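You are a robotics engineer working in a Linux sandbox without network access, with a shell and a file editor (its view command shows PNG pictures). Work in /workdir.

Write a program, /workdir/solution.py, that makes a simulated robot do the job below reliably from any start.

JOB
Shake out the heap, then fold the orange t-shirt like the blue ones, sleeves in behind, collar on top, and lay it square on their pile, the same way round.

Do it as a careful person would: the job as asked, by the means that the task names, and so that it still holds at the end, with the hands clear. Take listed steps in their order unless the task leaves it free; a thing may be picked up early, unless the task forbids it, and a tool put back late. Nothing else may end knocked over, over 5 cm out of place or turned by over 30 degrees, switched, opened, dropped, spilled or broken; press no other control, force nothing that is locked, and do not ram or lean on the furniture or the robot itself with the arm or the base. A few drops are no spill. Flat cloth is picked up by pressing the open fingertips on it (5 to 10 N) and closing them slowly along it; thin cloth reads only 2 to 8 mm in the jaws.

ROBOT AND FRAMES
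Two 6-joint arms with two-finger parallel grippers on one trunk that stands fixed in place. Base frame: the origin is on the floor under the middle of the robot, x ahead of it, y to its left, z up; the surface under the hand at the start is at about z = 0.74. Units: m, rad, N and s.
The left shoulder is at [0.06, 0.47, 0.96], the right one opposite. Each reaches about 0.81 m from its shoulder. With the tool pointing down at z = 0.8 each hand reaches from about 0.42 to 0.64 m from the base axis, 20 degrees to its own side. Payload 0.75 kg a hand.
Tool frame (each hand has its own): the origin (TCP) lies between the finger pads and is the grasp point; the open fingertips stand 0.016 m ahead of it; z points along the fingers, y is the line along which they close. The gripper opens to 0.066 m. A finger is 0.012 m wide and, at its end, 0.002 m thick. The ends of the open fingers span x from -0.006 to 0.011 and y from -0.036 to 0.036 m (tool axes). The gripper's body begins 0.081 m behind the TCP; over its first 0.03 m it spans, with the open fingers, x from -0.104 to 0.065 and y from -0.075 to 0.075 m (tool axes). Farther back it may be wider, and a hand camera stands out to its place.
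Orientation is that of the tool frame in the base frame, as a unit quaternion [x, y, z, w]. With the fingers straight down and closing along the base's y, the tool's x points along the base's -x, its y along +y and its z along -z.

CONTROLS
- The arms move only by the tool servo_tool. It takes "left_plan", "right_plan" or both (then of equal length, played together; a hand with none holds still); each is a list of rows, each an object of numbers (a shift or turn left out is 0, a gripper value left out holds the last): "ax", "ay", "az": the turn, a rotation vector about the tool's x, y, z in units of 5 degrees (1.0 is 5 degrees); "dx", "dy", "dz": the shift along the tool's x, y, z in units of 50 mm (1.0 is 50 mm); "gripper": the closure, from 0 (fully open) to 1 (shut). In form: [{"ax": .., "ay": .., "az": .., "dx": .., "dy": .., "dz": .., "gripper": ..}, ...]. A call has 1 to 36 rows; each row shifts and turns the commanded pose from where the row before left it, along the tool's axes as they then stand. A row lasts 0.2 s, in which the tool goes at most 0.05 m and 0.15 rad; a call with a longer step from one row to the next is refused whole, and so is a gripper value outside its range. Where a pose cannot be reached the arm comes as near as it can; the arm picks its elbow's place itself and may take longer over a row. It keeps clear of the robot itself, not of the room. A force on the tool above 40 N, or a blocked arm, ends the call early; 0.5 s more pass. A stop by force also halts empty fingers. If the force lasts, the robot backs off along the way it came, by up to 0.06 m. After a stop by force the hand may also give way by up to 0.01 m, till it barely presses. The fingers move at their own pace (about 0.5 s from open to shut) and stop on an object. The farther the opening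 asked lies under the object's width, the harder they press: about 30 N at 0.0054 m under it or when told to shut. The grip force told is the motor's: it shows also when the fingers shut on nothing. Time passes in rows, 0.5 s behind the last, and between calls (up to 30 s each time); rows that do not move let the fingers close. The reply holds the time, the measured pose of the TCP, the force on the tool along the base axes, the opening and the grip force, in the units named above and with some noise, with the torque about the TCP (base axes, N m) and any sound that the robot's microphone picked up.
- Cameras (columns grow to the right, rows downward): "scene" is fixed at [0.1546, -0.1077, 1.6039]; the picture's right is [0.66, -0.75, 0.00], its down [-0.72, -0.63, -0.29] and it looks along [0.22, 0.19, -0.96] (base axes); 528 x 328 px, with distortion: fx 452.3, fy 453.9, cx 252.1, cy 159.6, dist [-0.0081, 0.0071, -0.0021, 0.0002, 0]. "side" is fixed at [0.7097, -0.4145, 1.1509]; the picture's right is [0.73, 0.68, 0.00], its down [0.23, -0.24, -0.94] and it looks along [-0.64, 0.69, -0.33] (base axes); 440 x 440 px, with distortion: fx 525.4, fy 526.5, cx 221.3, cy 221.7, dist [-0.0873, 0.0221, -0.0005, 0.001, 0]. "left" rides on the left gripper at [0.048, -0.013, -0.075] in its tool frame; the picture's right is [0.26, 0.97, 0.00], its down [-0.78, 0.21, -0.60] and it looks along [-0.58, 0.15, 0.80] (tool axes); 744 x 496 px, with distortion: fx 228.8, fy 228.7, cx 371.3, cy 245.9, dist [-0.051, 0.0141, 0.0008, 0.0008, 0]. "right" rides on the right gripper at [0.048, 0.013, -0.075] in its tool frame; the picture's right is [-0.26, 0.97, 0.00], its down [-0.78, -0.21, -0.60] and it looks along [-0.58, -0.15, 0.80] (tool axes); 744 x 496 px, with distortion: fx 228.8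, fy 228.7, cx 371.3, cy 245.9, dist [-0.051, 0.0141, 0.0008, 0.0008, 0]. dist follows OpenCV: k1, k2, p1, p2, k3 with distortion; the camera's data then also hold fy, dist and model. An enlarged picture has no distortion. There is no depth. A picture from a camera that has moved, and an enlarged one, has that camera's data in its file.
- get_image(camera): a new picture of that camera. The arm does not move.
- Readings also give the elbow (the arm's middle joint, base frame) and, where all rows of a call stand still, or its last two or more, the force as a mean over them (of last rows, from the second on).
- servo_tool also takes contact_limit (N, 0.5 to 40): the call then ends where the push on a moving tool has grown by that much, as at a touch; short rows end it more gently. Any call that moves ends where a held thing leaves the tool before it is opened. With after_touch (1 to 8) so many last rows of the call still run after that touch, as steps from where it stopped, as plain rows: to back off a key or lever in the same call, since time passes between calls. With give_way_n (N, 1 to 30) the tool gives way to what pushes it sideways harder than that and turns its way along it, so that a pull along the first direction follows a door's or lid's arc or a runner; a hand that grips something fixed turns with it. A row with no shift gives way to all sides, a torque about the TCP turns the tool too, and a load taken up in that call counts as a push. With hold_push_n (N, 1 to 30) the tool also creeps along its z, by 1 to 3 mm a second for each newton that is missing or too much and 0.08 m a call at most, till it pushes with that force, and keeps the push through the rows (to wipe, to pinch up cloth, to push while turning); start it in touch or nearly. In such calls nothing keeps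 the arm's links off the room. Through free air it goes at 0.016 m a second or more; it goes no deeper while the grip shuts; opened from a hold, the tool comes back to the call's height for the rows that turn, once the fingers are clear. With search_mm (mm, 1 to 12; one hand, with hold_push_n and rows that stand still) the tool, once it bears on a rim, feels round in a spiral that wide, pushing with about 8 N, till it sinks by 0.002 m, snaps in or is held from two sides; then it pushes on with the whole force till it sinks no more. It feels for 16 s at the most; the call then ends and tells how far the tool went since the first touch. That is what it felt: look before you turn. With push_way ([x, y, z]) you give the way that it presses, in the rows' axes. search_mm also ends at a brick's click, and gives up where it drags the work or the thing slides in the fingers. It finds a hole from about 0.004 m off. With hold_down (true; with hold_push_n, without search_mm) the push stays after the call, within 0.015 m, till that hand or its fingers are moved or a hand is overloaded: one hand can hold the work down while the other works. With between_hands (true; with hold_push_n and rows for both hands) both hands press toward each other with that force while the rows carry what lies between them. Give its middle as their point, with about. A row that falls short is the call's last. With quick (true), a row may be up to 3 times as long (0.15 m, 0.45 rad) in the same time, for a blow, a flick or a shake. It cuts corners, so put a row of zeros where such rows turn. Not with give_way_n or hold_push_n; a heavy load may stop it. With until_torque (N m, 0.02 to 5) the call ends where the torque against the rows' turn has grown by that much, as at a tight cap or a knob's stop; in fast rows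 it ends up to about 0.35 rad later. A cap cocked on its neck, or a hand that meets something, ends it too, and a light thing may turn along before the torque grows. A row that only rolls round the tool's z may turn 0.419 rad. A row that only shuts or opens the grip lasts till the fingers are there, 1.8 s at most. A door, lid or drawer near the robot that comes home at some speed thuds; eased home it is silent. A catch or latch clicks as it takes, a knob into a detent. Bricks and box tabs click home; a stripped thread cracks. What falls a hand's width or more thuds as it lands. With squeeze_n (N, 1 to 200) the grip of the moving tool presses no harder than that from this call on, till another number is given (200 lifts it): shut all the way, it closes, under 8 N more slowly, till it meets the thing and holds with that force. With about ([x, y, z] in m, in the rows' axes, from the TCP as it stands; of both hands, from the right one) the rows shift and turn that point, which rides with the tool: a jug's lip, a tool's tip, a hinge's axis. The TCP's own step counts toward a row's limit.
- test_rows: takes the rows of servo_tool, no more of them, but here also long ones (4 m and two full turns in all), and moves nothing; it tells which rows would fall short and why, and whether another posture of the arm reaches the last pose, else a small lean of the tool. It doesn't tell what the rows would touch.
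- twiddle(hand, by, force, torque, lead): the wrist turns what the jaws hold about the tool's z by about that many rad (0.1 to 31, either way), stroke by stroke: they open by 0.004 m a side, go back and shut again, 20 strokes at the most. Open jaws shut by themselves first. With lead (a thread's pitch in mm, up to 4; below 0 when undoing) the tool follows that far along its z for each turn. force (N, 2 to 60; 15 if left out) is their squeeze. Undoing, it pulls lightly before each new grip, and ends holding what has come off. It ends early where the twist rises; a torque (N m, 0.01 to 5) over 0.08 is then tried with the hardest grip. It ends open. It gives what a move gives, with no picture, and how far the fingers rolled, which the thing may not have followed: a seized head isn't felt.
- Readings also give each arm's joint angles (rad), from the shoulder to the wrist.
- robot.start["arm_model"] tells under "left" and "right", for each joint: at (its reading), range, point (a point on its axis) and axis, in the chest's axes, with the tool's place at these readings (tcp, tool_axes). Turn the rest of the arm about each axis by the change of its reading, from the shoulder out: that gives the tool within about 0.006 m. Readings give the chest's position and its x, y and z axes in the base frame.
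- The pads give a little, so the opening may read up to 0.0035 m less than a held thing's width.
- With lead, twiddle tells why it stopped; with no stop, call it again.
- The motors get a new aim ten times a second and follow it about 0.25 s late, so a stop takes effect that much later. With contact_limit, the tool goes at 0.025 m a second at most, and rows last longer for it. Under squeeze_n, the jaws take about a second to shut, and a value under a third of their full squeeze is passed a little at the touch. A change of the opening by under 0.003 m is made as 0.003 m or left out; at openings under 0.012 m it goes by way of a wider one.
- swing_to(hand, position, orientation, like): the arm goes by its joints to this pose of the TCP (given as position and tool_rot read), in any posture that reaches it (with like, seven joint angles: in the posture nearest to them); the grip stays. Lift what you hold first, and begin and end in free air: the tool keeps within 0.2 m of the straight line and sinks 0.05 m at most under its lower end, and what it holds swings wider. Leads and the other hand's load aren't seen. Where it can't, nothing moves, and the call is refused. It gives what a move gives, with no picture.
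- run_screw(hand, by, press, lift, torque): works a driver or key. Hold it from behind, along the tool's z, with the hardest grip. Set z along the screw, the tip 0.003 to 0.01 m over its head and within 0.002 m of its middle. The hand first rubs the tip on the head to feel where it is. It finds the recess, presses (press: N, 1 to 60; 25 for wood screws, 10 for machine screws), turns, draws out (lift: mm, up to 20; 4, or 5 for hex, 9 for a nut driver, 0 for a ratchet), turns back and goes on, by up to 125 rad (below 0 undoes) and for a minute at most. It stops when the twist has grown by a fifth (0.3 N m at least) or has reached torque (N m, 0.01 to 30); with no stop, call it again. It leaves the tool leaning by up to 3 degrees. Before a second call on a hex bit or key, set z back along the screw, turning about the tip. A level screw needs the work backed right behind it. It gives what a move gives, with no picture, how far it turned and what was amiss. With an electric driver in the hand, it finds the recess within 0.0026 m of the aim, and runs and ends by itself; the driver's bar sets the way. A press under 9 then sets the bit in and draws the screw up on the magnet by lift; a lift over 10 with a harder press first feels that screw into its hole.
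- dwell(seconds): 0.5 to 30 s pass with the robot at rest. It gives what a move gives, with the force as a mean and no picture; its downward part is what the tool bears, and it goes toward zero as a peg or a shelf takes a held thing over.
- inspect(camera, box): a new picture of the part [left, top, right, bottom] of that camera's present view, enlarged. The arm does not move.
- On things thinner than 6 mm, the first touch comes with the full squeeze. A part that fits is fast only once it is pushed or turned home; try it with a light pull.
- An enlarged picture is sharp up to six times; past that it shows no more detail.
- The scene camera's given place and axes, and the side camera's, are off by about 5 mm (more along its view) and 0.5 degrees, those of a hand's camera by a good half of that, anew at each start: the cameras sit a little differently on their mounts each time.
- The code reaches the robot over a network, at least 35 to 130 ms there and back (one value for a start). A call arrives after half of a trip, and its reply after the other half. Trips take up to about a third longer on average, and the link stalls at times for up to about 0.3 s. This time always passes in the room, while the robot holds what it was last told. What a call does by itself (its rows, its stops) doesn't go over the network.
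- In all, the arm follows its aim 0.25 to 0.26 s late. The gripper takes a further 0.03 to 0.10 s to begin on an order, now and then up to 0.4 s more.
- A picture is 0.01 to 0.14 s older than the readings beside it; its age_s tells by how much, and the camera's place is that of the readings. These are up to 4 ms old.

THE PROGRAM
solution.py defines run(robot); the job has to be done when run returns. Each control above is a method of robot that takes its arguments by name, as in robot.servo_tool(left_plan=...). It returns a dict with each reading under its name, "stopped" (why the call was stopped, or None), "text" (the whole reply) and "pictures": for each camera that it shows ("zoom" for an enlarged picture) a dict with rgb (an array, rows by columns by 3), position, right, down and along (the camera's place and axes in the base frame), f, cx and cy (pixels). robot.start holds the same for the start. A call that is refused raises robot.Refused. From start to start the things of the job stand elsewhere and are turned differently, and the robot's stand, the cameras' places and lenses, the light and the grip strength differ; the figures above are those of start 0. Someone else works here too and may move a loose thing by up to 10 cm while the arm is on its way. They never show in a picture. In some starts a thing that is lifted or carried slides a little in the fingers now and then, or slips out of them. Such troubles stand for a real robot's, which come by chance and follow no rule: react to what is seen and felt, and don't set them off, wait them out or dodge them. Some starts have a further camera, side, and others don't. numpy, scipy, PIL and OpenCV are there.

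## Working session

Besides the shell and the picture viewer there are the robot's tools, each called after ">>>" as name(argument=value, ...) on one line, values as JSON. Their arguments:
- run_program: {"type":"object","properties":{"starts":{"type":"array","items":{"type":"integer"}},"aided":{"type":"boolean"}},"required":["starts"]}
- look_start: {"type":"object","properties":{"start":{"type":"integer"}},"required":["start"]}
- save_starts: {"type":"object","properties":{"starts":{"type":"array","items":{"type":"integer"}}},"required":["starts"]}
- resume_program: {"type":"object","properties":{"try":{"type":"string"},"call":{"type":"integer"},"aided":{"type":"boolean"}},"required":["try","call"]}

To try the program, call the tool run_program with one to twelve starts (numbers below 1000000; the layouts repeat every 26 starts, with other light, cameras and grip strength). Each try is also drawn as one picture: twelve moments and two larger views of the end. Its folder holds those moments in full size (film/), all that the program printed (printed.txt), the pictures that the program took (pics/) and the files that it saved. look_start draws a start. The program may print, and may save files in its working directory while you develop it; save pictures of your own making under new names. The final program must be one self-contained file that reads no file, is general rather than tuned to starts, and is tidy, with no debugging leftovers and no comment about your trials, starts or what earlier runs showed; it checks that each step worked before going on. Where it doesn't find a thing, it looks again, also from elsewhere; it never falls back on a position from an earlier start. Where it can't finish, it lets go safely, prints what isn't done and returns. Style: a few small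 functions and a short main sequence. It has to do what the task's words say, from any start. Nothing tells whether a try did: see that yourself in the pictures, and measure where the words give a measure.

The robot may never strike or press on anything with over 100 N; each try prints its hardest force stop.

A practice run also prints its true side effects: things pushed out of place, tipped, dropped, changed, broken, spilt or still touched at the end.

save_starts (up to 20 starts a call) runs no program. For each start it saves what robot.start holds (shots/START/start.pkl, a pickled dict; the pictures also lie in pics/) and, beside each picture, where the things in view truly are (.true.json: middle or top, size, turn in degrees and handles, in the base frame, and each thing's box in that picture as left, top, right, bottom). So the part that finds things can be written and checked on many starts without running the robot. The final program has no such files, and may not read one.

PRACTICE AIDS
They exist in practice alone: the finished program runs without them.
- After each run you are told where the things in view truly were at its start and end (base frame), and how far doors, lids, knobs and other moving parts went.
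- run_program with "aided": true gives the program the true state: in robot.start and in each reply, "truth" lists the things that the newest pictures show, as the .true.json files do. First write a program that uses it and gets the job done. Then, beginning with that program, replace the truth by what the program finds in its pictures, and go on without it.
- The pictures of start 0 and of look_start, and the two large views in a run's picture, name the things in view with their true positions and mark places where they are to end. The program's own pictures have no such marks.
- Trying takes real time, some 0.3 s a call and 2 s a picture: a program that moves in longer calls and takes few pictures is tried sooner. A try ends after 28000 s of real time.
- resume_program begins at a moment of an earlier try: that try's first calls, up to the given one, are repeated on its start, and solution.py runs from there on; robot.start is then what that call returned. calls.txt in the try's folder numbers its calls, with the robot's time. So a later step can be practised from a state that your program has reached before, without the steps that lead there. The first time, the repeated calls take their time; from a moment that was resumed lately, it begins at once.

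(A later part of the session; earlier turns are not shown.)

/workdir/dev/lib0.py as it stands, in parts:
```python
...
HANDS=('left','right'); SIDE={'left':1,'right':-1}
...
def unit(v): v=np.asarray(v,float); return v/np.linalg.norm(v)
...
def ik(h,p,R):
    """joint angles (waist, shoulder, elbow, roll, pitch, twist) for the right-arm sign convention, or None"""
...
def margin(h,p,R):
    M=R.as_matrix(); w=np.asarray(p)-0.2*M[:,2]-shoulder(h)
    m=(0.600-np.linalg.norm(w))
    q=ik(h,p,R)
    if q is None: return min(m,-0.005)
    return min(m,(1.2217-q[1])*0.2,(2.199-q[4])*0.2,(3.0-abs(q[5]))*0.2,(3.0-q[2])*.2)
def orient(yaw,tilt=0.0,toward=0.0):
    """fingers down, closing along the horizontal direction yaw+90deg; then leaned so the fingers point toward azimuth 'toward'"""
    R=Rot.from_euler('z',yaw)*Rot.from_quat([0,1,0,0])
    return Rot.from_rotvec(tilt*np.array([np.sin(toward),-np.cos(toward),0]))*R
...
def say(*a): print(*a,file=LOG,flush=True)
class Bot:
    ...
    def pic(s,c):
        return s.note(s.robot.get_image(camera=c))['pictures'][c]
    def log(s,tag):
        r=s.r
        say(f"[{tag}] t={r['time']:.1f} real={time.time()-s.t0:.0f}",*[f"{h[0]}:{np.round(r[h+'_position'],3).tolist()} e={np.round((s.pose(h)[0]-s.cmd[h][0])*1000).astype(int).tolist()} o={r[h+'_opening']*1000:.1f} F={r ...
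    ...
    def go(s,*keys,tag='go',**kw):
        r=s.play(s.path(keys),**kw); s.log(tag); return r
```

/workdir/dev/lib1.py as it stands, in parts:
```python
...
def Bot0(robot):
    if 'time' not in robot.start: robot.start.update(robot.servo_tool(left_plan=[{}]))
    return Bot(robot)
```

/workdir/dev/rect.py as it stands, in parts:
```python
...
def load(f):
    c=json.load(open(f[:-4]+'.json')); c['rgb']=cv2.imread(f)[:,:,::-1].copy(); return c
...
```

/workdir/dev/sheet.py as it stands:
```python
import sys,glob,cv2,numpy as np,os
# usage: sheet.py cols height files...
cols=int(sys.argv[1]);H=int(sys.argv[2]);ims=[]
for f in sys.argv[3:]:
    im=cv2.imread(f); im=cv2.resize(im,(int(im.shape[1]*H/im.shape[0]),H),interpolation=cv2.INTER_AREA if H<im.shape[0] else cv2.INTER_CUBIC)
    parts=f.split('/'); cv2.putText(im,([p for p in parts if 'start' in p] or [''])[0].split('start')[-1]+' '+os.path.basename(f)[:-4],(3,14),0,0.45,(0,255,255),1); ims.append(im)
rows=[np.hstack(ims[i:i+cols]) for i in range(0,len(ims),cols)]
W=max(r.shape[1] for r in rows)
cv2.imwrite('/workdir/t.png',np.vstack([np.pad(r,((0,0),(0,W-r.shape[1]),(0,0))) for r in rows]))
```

```bash
cd /workdir; cat > /tmp/j.py <<'E'
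import json,numpy as np,sys
exec(open('/workdir/dev/lib0.py').read().split('LOG=')[0])
np.set_printoptions(precision=1,suppress=True,linewidth=150)
for s in(2,9,18):
  D=json.load(open(f'/workdir/runs/020_start{s}/joints.json'))
  for h in HANDS:
    E=[d for d in D if d['h']==h]
    qc=np.array([ik(h,d['p'],Rot.from_quat(d['q'])) for d in E]); qm=np.array([ik(h,d['pm'],Rot.from_quat(d['qm'])) for d in E])
    e=np.degrees(qm-qc); mv=np.degrees(np.diff(qm,axis=0)); e=e[1:]
    print(s,h,'pos err rms',np.std([np.subtract(d['pm'],d['p']) for d in E],0)*1000,'mean',np.mean([np.subtract(d['pm'],d['p']) for d in E],0)*1000)
    for j in range(6):
        up=mv[:,j]>0.3; dn=mv[:,j]<-0.3
        print('  j',j,'up %.2f+-%.2f'%(e[up,j].mean(),e[up,j].std()),'down %.2f+-%.2f'%(e[dn,j].mean(),e[dn,j].std()),end=';')
    print()
    if s==2 and h=='right':
        for i in range(15): print(np.round(mv[i,:5],1),np.round(e[i,:5],1),np.subtract(E[i+1]['pm'],E[i+1]['p'])*1000)
E
python3 /tmp/j.py; python3 dev/sheet.py 4 300 $(ls runs/020_start9/pics/*.png | tail -12)
```

```text
2 left pos err rms [2.1 1.8 5. ] mean [-1.8  0.4 -2.3]
  j 0 up 0.08+-0.12 down 0.49+-0.12;  j 1 up -0.80+-0.19 down 0.60+-0.41;  j 2 up 0.00+-0.24 down 1.48+-0.43;  j 3 up -0.72+-0.00 down -1.05+-0.00;  j 4 up -0.37+-0.27 down 0.04+-0.24;  j 5 up 0.13+-0.23 down 0.87+-0.20;
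2 right pos err rms [2.2 1.8 5.4] mean [ 0.8 -0.7 -2.8]
  j 0 up -0.10+-0.12 down 0.34+-0.10;  j 1 up -0.09+-0.20 down 1.43+-0.42;  j 2 up -0.68+-0.40 down 0.46+-0.31;  j 3 up nan+-nan down nan+-nan;  j 4 up -0.03+-0.23 down 0.33+-0.32;  j 5 up -0.10+-0.23 down 0.37+-0.17;
[ 0.4  3.4  5.9 -0.3 -9.3] [ 0.  -0.1 -0.7 -0.5  0.4] [2.9 0.1 3.8]
[-0.1 -0.  -0.2  0.   0.8] [ 0.2 -0.1  0.5 -0.5 -0.2] [-1.8 -1.3 -1.6]
[-0.3  1.5 -1.3  0.   0.1] [ 0.5 -0.1  0.2 -0.4  0.3] [-2.8  0.1 -0.7]
[ 1.9 -0.  -2.3 -0.   2.1] [-0.1 -0.2  0.5 -0.5 -0.2] [-0.8 -2.9 -1.5]
[  0.4  24.2 -42.    0.   18. ] [-0.1 -0.   0.2 -0.4  0.2] [-0.1 -2.4 -1. ]
[-0.1  1.5  6.   0.1 -8.4] [-0.1 -0.1 -0.7 -0.4  0.4] [ 2.9 -0.7  4.8]
[ 2.7  1.9 -3.6  0.   2.3] [-0.1 -0.   0.3 -0.3 -0. ] [-0.  -2.1 -1.3]
[ 0.   1.3 -0.2 -0.2 -1.6] [-0.   0.1 -0.8 -0.5  0.5] [ 2.7 -0.4  3. ]
[-0.  -0.   0.2 -0.  -0.1] [-0.2  0.2 -0.7 -0.5  0.3] [ 3.7 -1.8  1.9]
[-12.2  -2.5  -3.7   0.2   8.3] [ 0.2  1.6 -0.  -0.2  0.3] [ -0.7   0.3 -13.3]
[ 0.   0.   6.1 -0.  -8.4] [ 0.2  0.  -1.  -0.3  0.5] [2.2 1.7 4.8]
[-0.5  2.7 -0.6  0.  -1.2] [ 0.3 -0.1  0.2 -0.2  0.4] [-2.5  0.6 -0.2]
[-0.9 -1.8  4.1  0.  -1.8] [ 0.3  1.5 -0.9 -0.2  0.4] [ 1.   2.3 -8.3]
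[ 0.7 -4.1  3.8 -0.  -0. ] [-0.3  1.5 -0.9 -0.2  0.1] [ 4.2 -1.7 -7.7]
[ 12.4   8.9 -25.3  -0.2  16.3] [-0.2 -0.   0.3 -0.4  0.2] [ 0.2 -3.4 -1.5]
9 left pos err rms [2.3 2.  5.3] mean [ 0.  -0.7 -2.6]
  j 0 up -0.09+-0.08 down 0.50+-0.15;  j 1 up -0.24+-0.30 down 1.04+-0.59;  j 2 up -0.61+-0.49 down 0.60+-0.53;  j 3 up -0.49+-0.00 down -0.89+-0.00;  j 4 up -0.19+-0.36 down 0.19+-0.37;  j 5 up -0.15+-0.17 down 0.72+-0.17;
9 right pos err rms [2.4 2.1 5.3] mean [-0.6  0.1 -0.9]
  j 0 up -0.27+-0.11 down 0.19+-0.14;  j 1 up -0.70+-0.30 down 0.88+-0.36;  j 2 up -0.29+-0.35 down 1.15+-0.39;  j 3 up nan+-nan down nan+-nan;  j 4 up -0.52+-0.20 down -0.01+-0.27;  j 5 up -0.57+-0.13 down 0.02+-0.12;
18 left pos err rms [2.1 2.  5. ] mean [-0.7 -1.2 -1.6]
  j 0 up -0.07+-0.19 down 0.23+-0.17;  j 1 up -0.41+-0.43 down 0.85+-0.58;  j 2 up -0.47+-0.44 down 0.66+-0.75;  j 3 up nan+-nan down -0.84+-0.00;  j 4 up -0.10+-0.49 down 0.10+-0.34;  j 5 up -0.14+-0.20 down 0.50+-0.23;
18 right pos err rms [2.2 2.5 5.5] mean [-0.1 -0.2 -0.7]
  j 0 up -0.38+-0.17 down 0.13+-0.11;  j 1 up -0.46+-0.31 down 0.93+-0.49;  j 2 up -0.41+-0.50 down 0.57+-0.40;  j 3 up 0.46+-0.00 down 0.13+-0.00;  j 4 up -0.01+-0.27 down 0.21+-0.37;  j 5 up -0.56+-0.24 down 0.10+-0.23;/tmp/j.py:13: RuntimeWarning: Mean of empty slice.
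  print('  j',j,'up %.2f+-%.2f'%(e[up,j].mean(),e[up,j].std()),'down %.2f+-%.2f'%(e[dn,j].mean(),e[dn,j].std()),end=';')
numpy/_core/_methods.py:144: RuntimeWarning: invalid value encountered in scalar divide
  ret = ret.dtype.type(ret / rcount)
numpy/_core/_methods.py:222: RuntimeWarning: Degrees of freedom <= 0 for slice
  ret = _var(a, axis=axis, dtype=dtype, out=out, ddof=ddof,
numpy/_core/_methods.py:180: RuntimeWarning: invalid value encountered in divide
  arrmean = um.true_divide(arrmean, div, out=arrmean,
numpy/_core/_methods.py:214: RuntimeWarning: invalid value encountered in scalar divide
  ret = ret.dtype.type(ret / rcount)
```

View /workdir/t.png

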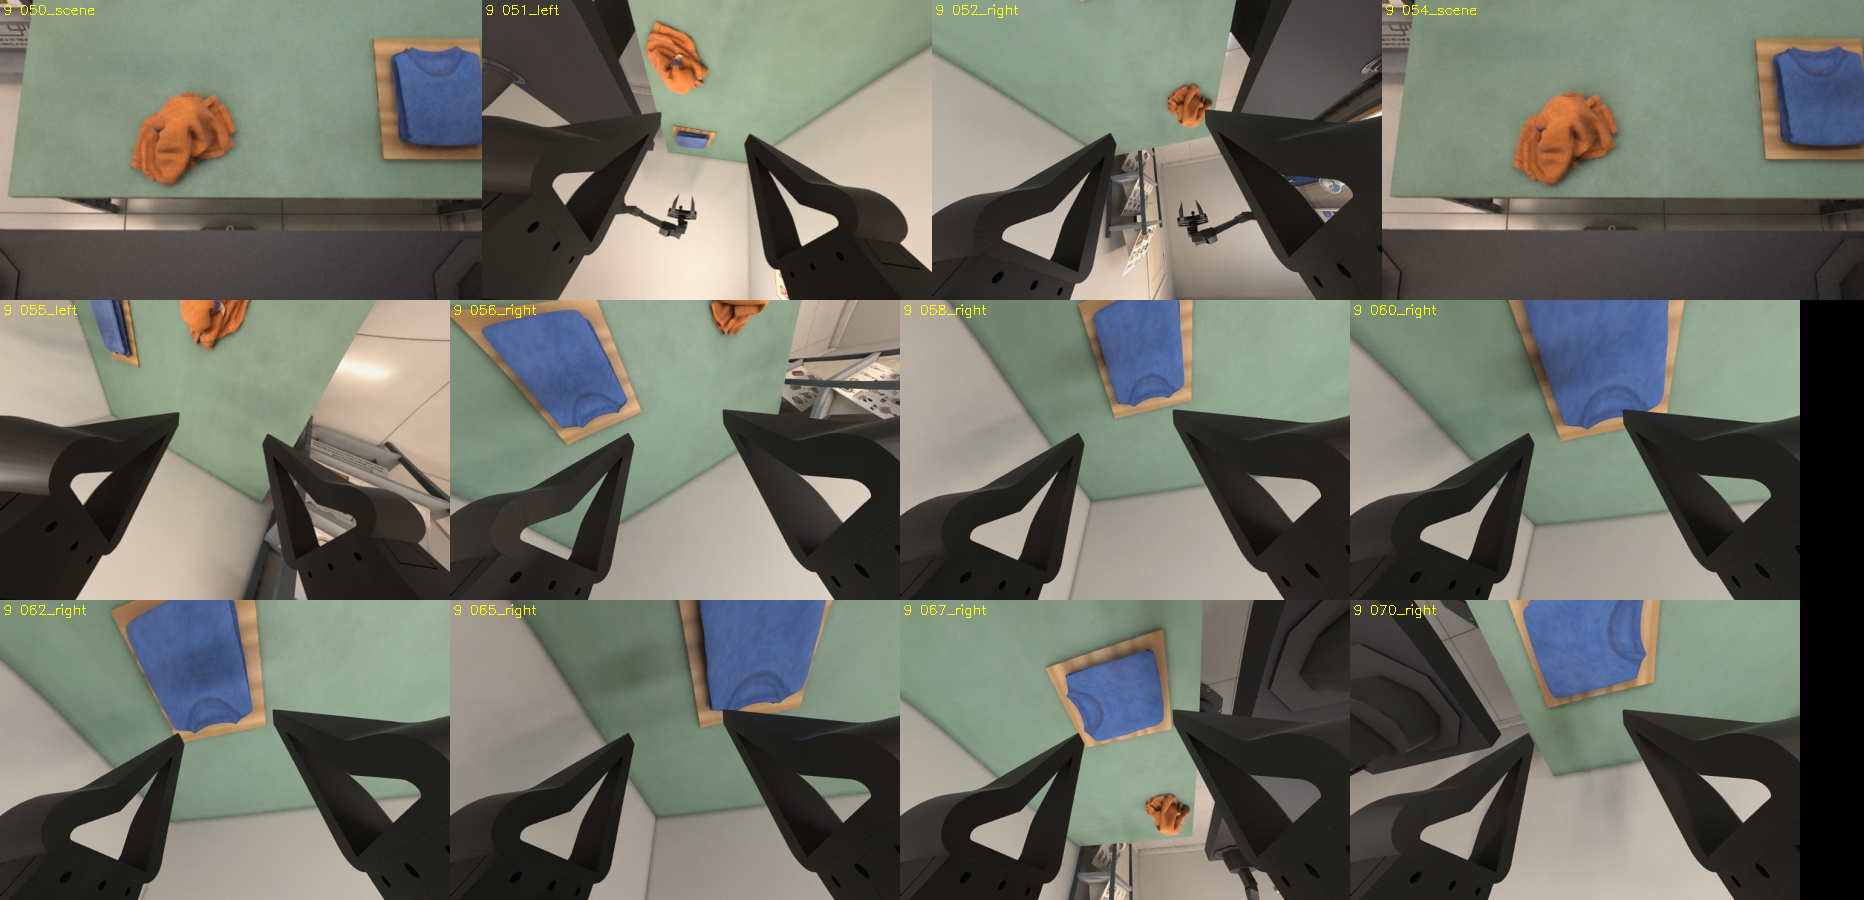

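```bash
cd /workdir; cat > /tmp/c.py <<'E'
import cv2,numpy as np,glob
# scatter of log-chromaticity over many pictures
H=np.zeros((400,400)); rows=[]
for f in sorted(glob.glob('shots/*/pics/000_*.png')):
    if 'side' in f: continue
    a=cv2.blur(cv2.imread(f)[:,:,::-1].astype('f4'),(3,3))+4
    m=a.max(-1)>55
    u=np.log(a[...,0]/a[...,1])[m]; v=np.log(a[...,1]/a[...,2])[m]
    H+=np.histogram2d(-v,u,400,[[-1.3,1.3],[-1.2,1.4]])[0]
    o=(u>0.35)&(v>0.3); g=(u<-0.08)&(v>-0.05); bl=(v<-0.3)&(u<-0.1)
    rows.append([np.median(u[k]) if k.sum()>300 else np.nan for k in(o,g,bl)]+[np.median(v[k]) if k.sum()>300 else np.nan for k in(o,g,bl)])
rows=np.array(rows); print(np.round(np.nanpercentile(rows,[0,5,50,95,100],axis=0),2))
im=cv2.applyColorMap((np.log1p(H)/np.log1p(H.max())*255).astype('u1'),cv2.COLORMAP_TURBO); im=cv2.resize(im,(800,800))
for k in np.arange(-1,1.3,.2):
    c=int((k+1.2)/2.6*800); r=int((-k+1.3)/2.6*800); cv2.line(im,(c,0),(c,800),(90,90,90)); cv2.line(im,(0,r),(800,r),(90,90,90)); cv2.putText(im,'%.1f'%k,(c,12),0,.4,(255,255,255)); cv2.putText(im,'%.1f'%k,(0,r),0,.4,(255,255,255))
cv2.imwrite('t.png',im)
E
python3 /tmp/c.py
```

```text
[[ 0.42 -0.23 -0.34  0.45  0.04 -0.53]
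 [ 0.47 -0.21 -0.32  0.49  0.09 -0.45]
 [ 0.52 -0.16 -0.25  0.57  0.14 -0.39]
 [ 0.58 -0.11 -0.18  0.63  0.19 -0.33]
 [ 0.62 -0.09 -0.15  0.71  0.23 -0.32]]
```

View /workdir/t.png

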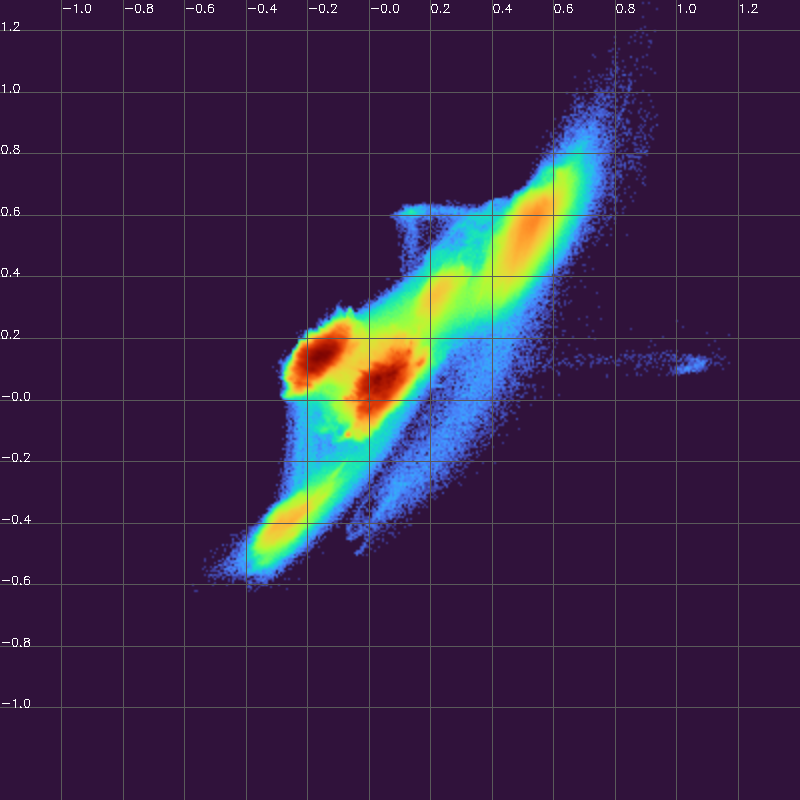

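```bash
cd /workdir; cat > dev/see.py <<'E'
OTHER_,TOP,WOOD,ORANGE,BLUE=range(5)
def classify(rgb):
    a=cv2.GaussianBlur(rgb.astype('f4'),(0,0),0.8)+4
    uv=np.log(a[...,:2]/a[...,1:]); light=a.max(-1)
    green=(uv[...,0]-0.8*uv[...,1]<-0.15)&(uv[...,1]>-0.05)&(light>60)
    if green.mean()>0.02: uv=uv-np.median(uv[green],axis=0)+[-0.16,0.14]
    proto=np.array([[0.03,0.04],[-0.16,0.14],[0.23,0.34],[0.48,0.52],[-0.25,-0.36]],'f4')
    lab=((uv[...,None,:]-proto)**2).sum(-1).argmin(-1).astype('u1')
    lab[light<45]=OTHER_
    return lab
def rays(cam,px):
    K=np.array([[cam['f'],0,cam['cx']],[0,cam.get('fy',cam['f']),cam['cy']],[0,0,1.]])
    xy=cv2.undistortPointsIter(np.asarray(px,float).reshape(-1,1,2),K,np.array(cam.get('dist',[0]*5),float),None,None,(3,20,1e-6))[:,0]
    return np.c_[xy,np.ones(len(xy))]@np.array([cam['right'],cam['down'],cam['along']])
def hit(c,d,z): return (c+d*((z-c[2])/d[:,2])[:,None])[:,:2]
def border(a,b,w=2):
    k=np.ones((2*w+1,2*w+1),'u1'); a=a.astype('u1')
    e=(a>0)&(cv2.erode(a,np.ones((3,3),'u1'))==0)&(cv2.dilate(b.astype('u1'),k)>0)
    return np.argwhere(e)[:,::-1].astype(float)
E
cat > /tmp/k.py <<'E'
import json,numpy as np,sys,glob,cv2
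from scipy.optimize import least_squares
exec(open('/workdir/dev/lib0.py').read().split('LOG=')[0]); exec(open('/workdir/dev/see.py').read())
np.set_printoptions(precision=1,suppress=True,linewidth=150)
for s,B in((2,(.42,-.608,0)),(9,(.468,-.452,0)),(18,(.414,-.509,-4))):
  for f in sorted(glob.glob(f'/workdir/runs/020_start{s}/pics/*.png'))[-12:]:
    if 'left' in f: continue
    cam=json.load(open(f[:-4]+'.json')); lab=classify(cv2.imread(f)[:,:,::-1])
    w=cv2.morphologyEx((lab==WOOD).astype('u1'),cv2.MORPH_OPEN,np.ones((3,3),'u1'))
    px=border(w,lab==TOP)
    if len(px)<100: continue
    d=rays(cam,px); c=np.array(cam['position']); a=np.radians(B[2]); M=np.array([[np.cos(a),-np.sin(a)],[np.sin(a),np.cos(a)]])
    def res(x):
        q=(hit(c+x[3:],Rot.from_rotvec(x[:3]).apply(d),0.746)-B[:2])@M
        return np.r_[np.max(np.abs(q)-[.14,.12],axis=1)/0.002,x[3:]/0.001,x[:3]/0.1]
    r=least_squares(res,np.zeros(6),loss='cauchy',f_scale=10); r=least_squares(res,r.x,loss='soft_l1')
    A=np.array([cam['right'],cam['down'],cam['along']])
    print(s,f[-13:-4],len(px),np.round(c,2).tolist(),'rot base',np.degrees(r.x[:3]),'rot cam',np.degrees(A@r.x[:3]),'shift',r.x[3:]*1000,'med res mm',np.round(np.median(np.abs(r.fun[:-6]))*2,1))
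E
python3 /tmp/k.py
```

```text
2 050_scene 332 [0.11, -0.2, 1.65] rot base [0.4 0.5 0.2] rot cam [-0.5 -0.4 -0.1] shift [-1.1  0.4 10.4] med res mm 0.6
2 054_scene 335 [0.11, -0.2, 1.65] rot base [0.4 0.4 0.1] rot cam [-0.5 -0.4  0. ] shift [-1.8  0.6  9.4] med res mm 0.5
2 056_right 601 [0.47, -0.41, 1.2] rot base [-1.9  0.4  0.4] rot cam [ 0.1 -1.5 -1.3] shift [0.1 0.  0.2] med res mm 0.5
2 058_right 514 [0.44, -0.49, 1.17] rot base [-3.9  0.9  0.1] rot cam [-0.2 -3.2 -2.4] shift [ 3.  19.1 -3.9] med res mm 0.6
2 060_right 450 [0.43, -0.49, 1.03] rot base [-2.1  0.5  1.1] rot cam [-0.  -1.1 -2.2] shift [-0.3  1.1  2.8] med res mm 0.4
2 062_right 519 [0.43, -0.39, 1.07] rot base [-2.5  0.2  1.1] rot cam [-0.5 -1.4 -2.3] shift [ 1.1  0.5 -2.9] med res mm 0.5
2 065_right 656 [0.43, -0.59, 1.07] rot base [-1.5  1.1  0.9] rot cam [ 0.7 -0.9 -1.7] shift [ 0.2 -0.1  5.4] med res mm 0.4
2 067_right 618 [0.41, -0.55, 1.12] rot base [ -6.7 -64.2  -7.1] rot cam [-10.8 -55.2 -32.6] shift [-148.    60.7 -355.9] med res mm 0.8
2 070_right 555 [0.43, -0.45, 1.12] rot base [-2.1  1.   0.9] rot cam [-2.3  0.2 -1. ] shift [-0.3  2.9  2.4] med res mm 0.5
9 050_scene 389 [0.13, -0.0, 1.61] rot base [ 0.3  0.5 -0.5] rot cam [-0.5 -0.1  0.6] shift [ 11.2 -11.1  -8.2] med res mm 0.3
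9 054_scene 386 [0.13, -0.0, 1.61] rot base [ 0.2  0.4 -0.6] rot cam [-0.4 -0.1  0.6] shift [  9.8 -10.  -10.1] med res mm 0.2
9 056_right 1023 [0.47, -0.41, 1.2] rot base [-4.7 -0.6 -0.4] rot cam [-1.9 -3.6 -2.6] shift [-1.8 28.  -7.5] med res mm 0.6
9 058_right 577 [0.43, -0.49, 1.17] rot base [-2.2 -0.5  0.1] rot cam [-1.1 -1.5 -1.3] shift [-0.6  0.3 -1.1] med res mm 0.5
9 060_right 665 [0.43, -0.49, 1.03] rot base [-2.3 -0.5  1. ] rot cam [-1.  -1.1 -2.1] shift [-0.5  0.1 -3. ] med res mm 0.4
9 062_right 689 [0.43, -0.39, 1.07] rot base [-2.  -1.2  0.8] rot cam [-1.7 -0.8 -1.6] shift [-2.7  0.3 -3. ] med res mm 0.4
9 065_right 464 [0.43, -0.59, 1.07] rot base [-2.6  0.   0.7] rot cam [-0.6 -1.6 -2.1] shift [-0.4  0.4 -2.2] med res mm 0.4
9 067_right 853 [0.41, -0.55, 1.12] rot base [-87.4  -9.6  10.1] rot cam [ 81.9 -19.7 -27.1] shift [ -81.7  227.4 -365.9] med res mm 3.4
9 070_right 608 [0.43, -0.45, 1.12] rot base [-1.9 -0.3  0.6] rot cam [-1.8  0.9 -0. ] shift [-0.3 -0.1 -2.6] med res mm 0.4
18 049_scene 334 [0.09, -0.02, 1.6] rot base [ 0.3  0.5 -0.4] rot cam [-0.5 -0.2  0.5] shift [-0.7  0.3 -0.1] med res mm 0.5
18 053_scene 340 [0.09, -0.02, 1.6] rot base [ 0.3  0.4 -0.5] rot cam [-0.4 -0.2  0.5] shift [-0.9  0.3 -1. ] med res mm 0.5
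18 055_right 685 [0.47, -0.41, 1.2] rot base [-58.1  10.   -7.8] rot cam [-10.  -53.4 -24.3] shift [  94.3   33.5 -443.5] med res mm 0.5
18 057_right 568 [0.43, -0.49, 1.17] rot base [ 3.5 -0.3  0.1] rot cam [0.6 2.8 2. ] shift [ 0.2 -0.3  6.9] med res mm 0.5
18 059_right 710 [0.43, -0.49, 1.03] rot base [ 3.3 -0.1 -1.3] rot cam [0.7 1.8 3. ] shift [ 1.9 -0.7  5.1] med res mm 0.4
18 061_right 452 [0.43, -0.39, 1.06] rot base [ 3.   0.4 -1. ] rot cam [1.1 1.7 2.4] shift [0.9 0.  1.6] med res mm 0.4
18 064_right 606 [0.43, -0.59, 1.07] rot base [ 3.4 -1.  -1.1] rot cam [-0.1  2.2  2.9] shift [ 0.8 -0.3  1.9] med res mm 0.4
18 066_right 724 [0.41, -0.55, 1.12] rot base [-0. -0.  0.] rot cam [ 0. -0. -0.] shift [   0.1  164.6 -371.4] med res mm 0.0
18 069_right 782 [0.43, -0.46, 1.12] rot base [ 2.9 -0.6 -0.6] rot cam [ 3.  -0.4  0.4] shift [ 0.4 -0.6  5.7] med res mm 0.4
```

```bash
cd /workdir; cat > dev/e16.py <<'E'
def run(robot):
    b=Bot0(robot); h='right'
    T=np.array([0.44,-0.52,0.76])
    for tilt,tow,yaw,d in((0,0,1.57,.3),(0,0,0,.33),(25,90,0,.33),(45,90,0,.35),(56,90,0,.3),(56,90,0,.12),(25,-90,0,.33),(45,-90,0,.3),(30,0,0,.33),(-20,0,0,.3),(0,0,-1.57,.3),(0,0,0,.33)):
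        R=orient(yaw,np.radians(tilt),np.radians(tow)); look=R.apply(unit([-0.2,0,1])); p=T-(d+0.075)*look-R.apply([0.048,0.013,-0.075])
        if margin(h,p,R)<0.005: say('skip',tilt,tow); continue
        b.go({h:(p,R,0.0)}); b.pic(h); say('J',b.r['right_joint angles'])
E
./mk dev/lib[0-6].py dev/e16.py
```

```text
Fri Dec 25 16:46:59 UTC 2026
```

>>> run_program(starts=[2,18,23,20], aided=true)

```text
start 2: the program ran to its end; ended at 22 s after 18 calls; force stops 0; side effects: try pile tipped; try pile was pushed out of place; try pile is still touched; picture: runs/021_start2/film.png
truly, at the start (base frame, m): orange t-shirt middle [0.333, -0.143, 0.774], its own corners (two of the hem, then the upper outer ends) [[0.263, -0.142, 0.742], [0.32, -0.143, 0.741], [0.36, -0.237, 0.741], [0.274, -0.061, 0.745]], the middle of its top edge [0.425, -0.149, 0.742], 21% lying open; folded blue t-shirt middle [0.415, -0.613, 0.779], turned -89.0 degrees; folded blue t-shirt middle [0.425, -0.609, 0.758], turned -91.0 degrees; pile board middle [0.42, -0.608, 0.744], turned -90.0 degrees
truly, at the end (base frame, m): orange t-shirt middle [0.333, -0.143, 0.774], its own corners (two of the hem, then the upper outer ends) [[0.263, -0.142, 0.742], [0.32, -0.143, 0.741], [0.36, -0.237, 0.741], [0.274, -0.061, 0.745]], the middle of its top edge [0.425, -0.149, 0.742], 21% lying open; folded blue t-shirt middle [0.379, -0.572, 1.052], turned -84.0 degrees; folded blue t-shirt middle [0.426, -0.608, 0.758], turned -91.0 degrees; pile board middle [0.421, -0.607, 0.744], turned -90.0 degrees

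start 18: the program ran to its end; ended at 21 s after 18 calls; force stops 0; side effects: none; picture: runs/021_start18/film.png
truly, at the start (base frame, m): orange t-shirt middle [0.351, 0.042, 0.774], its own corners (two of the hem, then the upper outer ends) [[0.281, 0.043, 0.742], [0.338, 0.042, 0.741], [0.378, -0.052, 0.741], [0.291, 0.125, 0.745]], the middle of its top edge [0.443, 0.036, 0.742], 21% lying open; folded blue t-shirt middle [0.408, -0.513, 0.779], turned -93.0 degrees; folded blue t-shirt middle [0.418, -0.513, 0.758], turned -95.0 degrees; pile board middle [0.414, -0.509, 0.744], turned -94.0 degrees
truly, at the end (base frame, m): orange t-shirt middle [0.351, 0.042, 0.774], its own corners (two of the hem, then the upper outer ends) [[0.281, 0.043, 0.742], [0.338, 0.042, 0.741], [0.378, -0.052, 0.741], [0.291, 0.125, 0.745]], the middle of its top edge [0.443, 0.036, 0.742], 21% lying open; folded blue t-shirt middle [0.408, -0.513, 0.779], turned -93.0 degrees; folded blue t-shirt middle [0.418, -0.513, 0.758], turned -95.0 degrees; pile board middle [0.414, -0.509, 0.744], turned -94.0 degrees

start 23: the program ran to its end; ended at 22 s after 18 calls; force stops 0; side effects: none; picture: runs/021_start23/film.png
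truly, at the start (base frame, m): orange t-shirt middle [0.32, -0.081, 0.774], its own corners (two of the hem, then the upper outer ends) [[0.251, -0.089, 0.742], [0.307, -0.083, 0.741], [0.359, -0.171, 0.741], [0.252, -0.006, 0.745]], the middle of its top edge [0.412, -0.076, 0.742], 21% lying open; folded blue t-shirt middle [0.416, -0.509, 0.779], turned -87.0 degrees; folded blue t-shirt middle [0.427, -0.504, 0.758], turned -90.0 degrees; pile board middle [0.421, -0.504, 0.744], turned -89.0 degrees
truly, at the end (base frame, m): orange t-shirt middle [0.32, -0.081, 0.774], its own corners (two of the hem, then the upper outer ends) [[0.251, -0.089, 0.742], [0.307, -0.083, 0.741], [0.359, -0.171, 0.741], [0.252, -0.006, 0.745]], the middle of its top edge [0.412, -0.076, 0.742], 21% lying open; folded blue t-shirt middle [0.416, -0.509, 0.779], turned -87.0 degrees; folded blue t-shirt middle [0.427, -0.504, 0.758], turned -90.0 degrees; pile board middle [0.421, -0.504, 0.744], turned -89.0 degrees

start 20: the program ran to its end; ended at 22 s after 18 calls; force stops 0; side effects: none; picture: runs/021_start20/film.png
truly, at the start (base frame, m): orange t-shirt middle [0.39, -0.036, 0.774], its own corners (two of the hem, then the upper outer ends) [[0.321, -0.026, 0.742], [0.377, -0.035, 0.741], [0.405, -0.133, 0.741], [0.342, 0.054, 0.745]], the middle of its top edge [0.48, -0.054, 0.742], 21% lying open; folded blue t-shirt middle [0.463, -0.558, 0.779], turned -89.0 degrees; folded blue t-shirt middle [0.473, -0.554, 0.758], turned -91.0 degrees; pile board middle [0.468, -0.553, 0.744], turned -90.0 degrees
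truly, at the end (base frame, m): orange t-shirt middle [0.39, -0.036, 0.774], its own corners (two of the hem, then the upper outer ends) [[0.321, -0.026, 0.742], [0.377, -0.035, 0.741], [0.405, -0.133, 0.741], [0.342, 0.054, 0.745]], the middle of its top edge [0.48, -0.054, 0.742], 21% lying open; folded blue t-shirt middle [0.464, -0.553, 0.779], turned -88.0 degrees; folded blue t-shirt middle [0.473, -0.552, 0.758], turned -92.0 degrees; pile board middle [0.469, -0.552, 0.744], turned -90.0 degrees
```

```bash
cd /workdir; cat > /tmp/k.py <<'E'
import json,numpy as np,sys,glob,cv2
from scipy.optimize import least_squares
exec(open('/workdir/dev/lib0.py').read().split('LOG=')[0]); exec(open('/workdir/dev/see.py').read())
np.set_printoptions(precision=1,suppress=True,linewidth=170)
for s,B in((2,(.42,-.608,0)),(18,(.414,-.509,-4)),(20,(.468,-.553,0)),(23,(.421,-.504,2))):
  J=[eval(l[2:]) for l in open(f'/workdir/runs/021_start{s}/log.txt') if l.startswith('J ')]
  fs=sorted(glob.glob(f'/workdir/runs/021_start{s}/pics/*right.png'))[-len(J):]
  for f,q in zip(fs,J):
    cam=json.load(open(f[:-4]+'.json')); lab=classify(cv2.imread(f)[:,:,::-1])
    w=cv2.morphologyEx((lab==WOOD).astype('u1'),cv2.MORPH_OPEN,np.ones((3,3),'u1'))
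    px=border(w,lab==TOP)
    d=rays(cam,px); c=np.array(cam['position']); a=np.radians(B[2]); M=np.array([[np.cos(a),-np.sin(a)],[np.sin(a),np.cos(a)]])
    k=(np.abs(np.max(np.abs((hit(c,d,.746)-B[:2])@M)-[.14,.12],axis=1))<0.06)&(d[:,2]<0); d=d[k]
    if len(d)<100: continue
    A=np.array([cam['right'],cam['down'],cam['along']]); 
    A0=np.array([[-0.26,0.97,0],[-0.78,-0.21,-0.6],[-0.58,-0.15,0.8]]); Rt=A.T@A0; wr=c-Rt@np.array([0.048,0.013,0.125])
    def res(x):
        Q=Rot.from_rotvec(x[:3]); cc=wr+Q.apply(c-wr)+x[3:]
        p=(hit(cc,Q.apply(d),0.746)-B[:2])@M
        return np.r_[np.max(np.abs(p)-[.14,.12],axis=1)/0.002,x[3:]/0.0005,x[:3]/0.1]
    r=least_squares(res,np.zeros(6),loss='soft_l1',bounds=([-.2]*3+[-.012]*3,[.2]*3+[.012]*3))
    qq=ik('right',wr+0.2*Rt[:,2],Rot.from_matrix(Rt)); Q=Rot.from_rotvec(r.x[:3]); F=Rot.from_euler('ZY',[qq[0],qq[1]+qq[2]])
    print(s,f[-13:-10],len(d),np.array(q),'rot base',np.degrees(r.x[:3]),'fore',np.degrees(F.inv().apply(r.x[:3])),'shift',r.x[3:]*1000,'res',np.round(np.median(np.abs(r.fun[:-6]))*2,1))
E
python3 /tmp/k.py;  python3 dev/sheet.py 6 200 $(ls runs/021_start18/pics/*right.png | tail -12)
```

```text
2 002 598 [-0.2  0.1  0.   1.4  0.   1.6 -1.8] rot base [-1.1  0.7  0.6] fore [-0.6  0.4 -1.2] shift [0.1 0.1 5.6] res 0.4
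2 005 785 [-0.2  0.   0.   1.5  0.   1.6 -0.2] rot base [-1.5  0.6  0.8] fore [-0.9  0.3 -1.5] shift [0.2 1.2 6.6] res 0.5
2 007 825 [-0.7  0.3  0.   1.3  0.4  1.8 -0.6] rot base [-1.1  1.3  0.7] fore [-0.7  0.3 -1.7] shift [ 0.1 -0.1  4.3] res 0.4
2 009 227 [-0.7  0.8  0.   1.4  0.7  1.7 -0.9] rot base [-9.1  0.9 -8.7] fore [11.5 -5.1 -0.8] shift [ 0.1  0.  -0. ] res 0.5
2 012 305 [ 0.4  0.1  0.   1.5 -0.4  1.7  0.4] rot base [-1.3 -0.1  0.7] fore [-0.6  0.5 -1.3] shift [-0.   0.2  6.6] res 0.5
2 014 265 [ 0.7  0.4  0.   1.5 -0.6  1.8  0.7] rot base [-1.5 -0.6  1. ] fore [-0.5  0.5 -1.8] shift [0.  0.1 0.1] res 0.5
2 016 283 [-0.6 -0.9  0.   2.4  0.3  1.1 -0.7] rot base [-2.   1.5  0.9] fore [-0.9  0.1 -2.5] shift [ 0.2  0.  -0.1] res 0.4
2 019 316 [-0.1  0.   0.   1.6  0.   1.5  1.5] rot base [-1.6  0.9  1.1] fore [-1.   0.8 -1.7] shift [-0.1  0.4  6.9] res 0.5
2 021 306 [-0.2  0.   0.   1.5  0.   1.6 -0.2] rot base [-1.4  0.7  0.6] fore [-0.7  0.4 -1.4] shift [-0.1 -0.   4.1] res 0.4
18 002 741 [-0.2  0.1  0.   1.4  0.   1.6 -1.8] rot base [ 3.  -0.2 -0.7] fore [0.7 0.4 3. ] shift [-0.2 -6.4  3.6] res 0.4
18 005 671 [-0.2 -0.   0.   1.5  0.   1.6 -0.2] rot base [ 2.6 -0.6 -0.1] fore [ 0.2 -0.1  2.6] shift [ 0.1 -0.4  4.3] res 0.5
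18 007 567 [-0.7  0.3  0.   1.3  0.4  1.8 -0.6] rot base [ 2.3 -1.6 -0.7] fore [0.6 0.3 2.8] shift [-0.2 -5.6  4.9] res 0.5
18 009 623 [-0.7  0.9  0.   1.4  0.7  1.6 -0.9] rot base [ 1.3 -2.6 -3. ] fore [ 0.6 -1.2  4. ] shift [-0.2 -2.4 -0.8] res 0.2
18 012 499 [ 0.4  0.1  0.   1.5 -0.4  1.7  0.4] rot base [ 3.3  1.1 -0.6] fore [ 0.4 -0.3  3.5] shift [ 0.  -6.5 -0.3] res 0.4
18 014 451 [ 0.7  0.4  0.   1.5 -0.6  1.8  0.7] rot base [ 2.9  1.7 -1.5] fore [ 0.4 -0.5  3.6] shift [ 0.3 -9.9  3.6] res 0.4
18 016 587 [-0.6 -0.9  0.   2.5  0.3  1.1 -0.7] rot base [ 1.8 -0.9 -0.7] fore [0.6 0.3 2. ] shift [ 3.6 -0.3  3.9] res 0.5
18 019 767 [-0.1  0.   0.   1.6  0.   1.5  1.5] rot base [ 2.3 -0.4 -0.5] fore [ 0.4 -0.2  2.3] shift [ 0.  -1.7  2.4] res 0.4
18 021 713 [-0.2  0.   0.   1.5  0.   1.6 -0.2] rot base [ 2.6 -0.4 -0.7] fore [0.8 0.1 2.7] shift [ 0.  -0.3  3.7] res 0.5
20 002 728 [-0.2  0.1  0.   1.4  0.   1.6 -1.8] rot base [ 1.7 -0.2 -2.4] fore [2.4 0.1 1.7] shift [-0.1 -0.1  3.6] res 0.5
20 005 747 [-0.2 -0.   0.   1.5  0.   1.6 -0.2] rot base [ 1.  -0.5 -2.1] fore [ 2.1 -0.3  1. ] shift [ 0.7 -0.   3.8] res 0.6
20 007 697 [-0.7  0.3  0.   1.3  0.4  1.8 -0.6] rot base [ 1.3 -0.2 -2.2] fore [2.2 0.7 1.2] shift [ 0.2 -7.2  3.6] res 0.5
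20 009 418 [-0.7  0.9  0.   1.4  0.7  1.7 -0.9] rot base [-0.6 -0.4 -2.4] fore [ 2.  -0.7  1.3] shift [ 0.  -0.4 -0. ] res 0.2
20 012 555 [ 0.4  0.1  0.   1.6 -0.4  1.7  0.4] rot base [ 1.2 -0.4 -2. ] fore [ 2.  -0.9  1. ] shift [ 0.3 -2.7 -0.1] res 0.5
20 014 527 [ 0.7  0.4  0.   1.5 -0.6  1.8  0.7] rot base [ 1.  -0.8 -2. ] fore [ 1.8 -1.2  0.9] shift [ 0.3 -6.7  2.2] res 0.5
20 016 642 [-0.6 -0.9  0.   2.4  0.3  1.1 -0.7] rot base [ 1.9 -0.8 -2.2] fore [2.1 0.4 2.1] shift [ 2.2 -0.1  5.3] res 0.5
20 019 660 [-0.1  0.   0.   1.6  0.   1.5  1.5] rot base [ 0.5  0.4 -2.1] fore [2.1 0.4 0.5] shift [-0.4 -0.4  1.5] res 0.4
20 021 750 [-0.2  0.   0.   1.5  0.   1.6 -0.2] rot base [ 0.9 -0.4 -2.3] fore [ 2.4 -0.2  0.9] shift [ 0.4 -0.1  3.3] res 0.6
23 002 785 [-0.2  0.1  0.   1.4  0.   1.6 -1.8] rot base [ 0.1 -0.5 -3.9] fore [ 3.9 -0.5  0.3] shift [-0.1 -0.2  2.6] res 0.4
23 005 684 [-0.2 -0.   0.   1.5  0.   1.6 -0.2] rot base [-0.3 -0.8 -3.5] fore [ 3.5 -0.8 -0.4] shift [-0.2 -0.   3.3] res 0.5
23 007 674 [-0.7  0.3  0.   1.3  0.4  1.8 -0.6] rot base [-0.8  1.3 -3.8] fore [ 3.8  0.5 -1.4] shift [-0.1 -0.   3.5] res 0.5
23 009 596 [-0.7  0.9  0.   1.4  0.7  1.6 -0.9] rot base [-0.9  2.7 -2.5] fore [ 3.5  1.6 -0.3] shift [0.1 2.4 0.4] res 0.2
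23 012 460 [ 0.4  0.1  0.   1.5 -0.4  1.7  0.4] rot base [ 0.1 -2.1 -2.8] fore [ 2.9 -2.  -0.6] shift [-0.4  0.1  2. ] res 0.4
23 014 390 [ 0.7  0.4  0.   1.5 -0.6  1.8  0.7] rot base [ 0.5 -3.2 -2.2] fore [ 2.7 -2.8 -0.9] shift [-0.3 -1.5  2.1] res 0.6
23 016 592 [-0.6 -0.9  0.   2.4  0.3  1.1 -0.7] rot base [ 0.8 -0.2 -3.4] fore [3.3 0.3 0.9] shift [ 0.2 -0.1  3.1] res 0.5
23 019 812 [-0.1  0.   0.   1.6  0.   1.5  1.5] rot base [-0.7 -0.2 -3.5] fore [ 3.5 -0.3 -0.5] shift [-0.2  0.1  2. ] res 0.4
23 021 716 [-0.2  0.   0.   1.5  0.   1.6 -0.2] rot base [-0.4 -0.7 -4.1] fore [ 4.1 -0.8 -0.4] shift [-0.1 -0.   3.1] res 0.5
```

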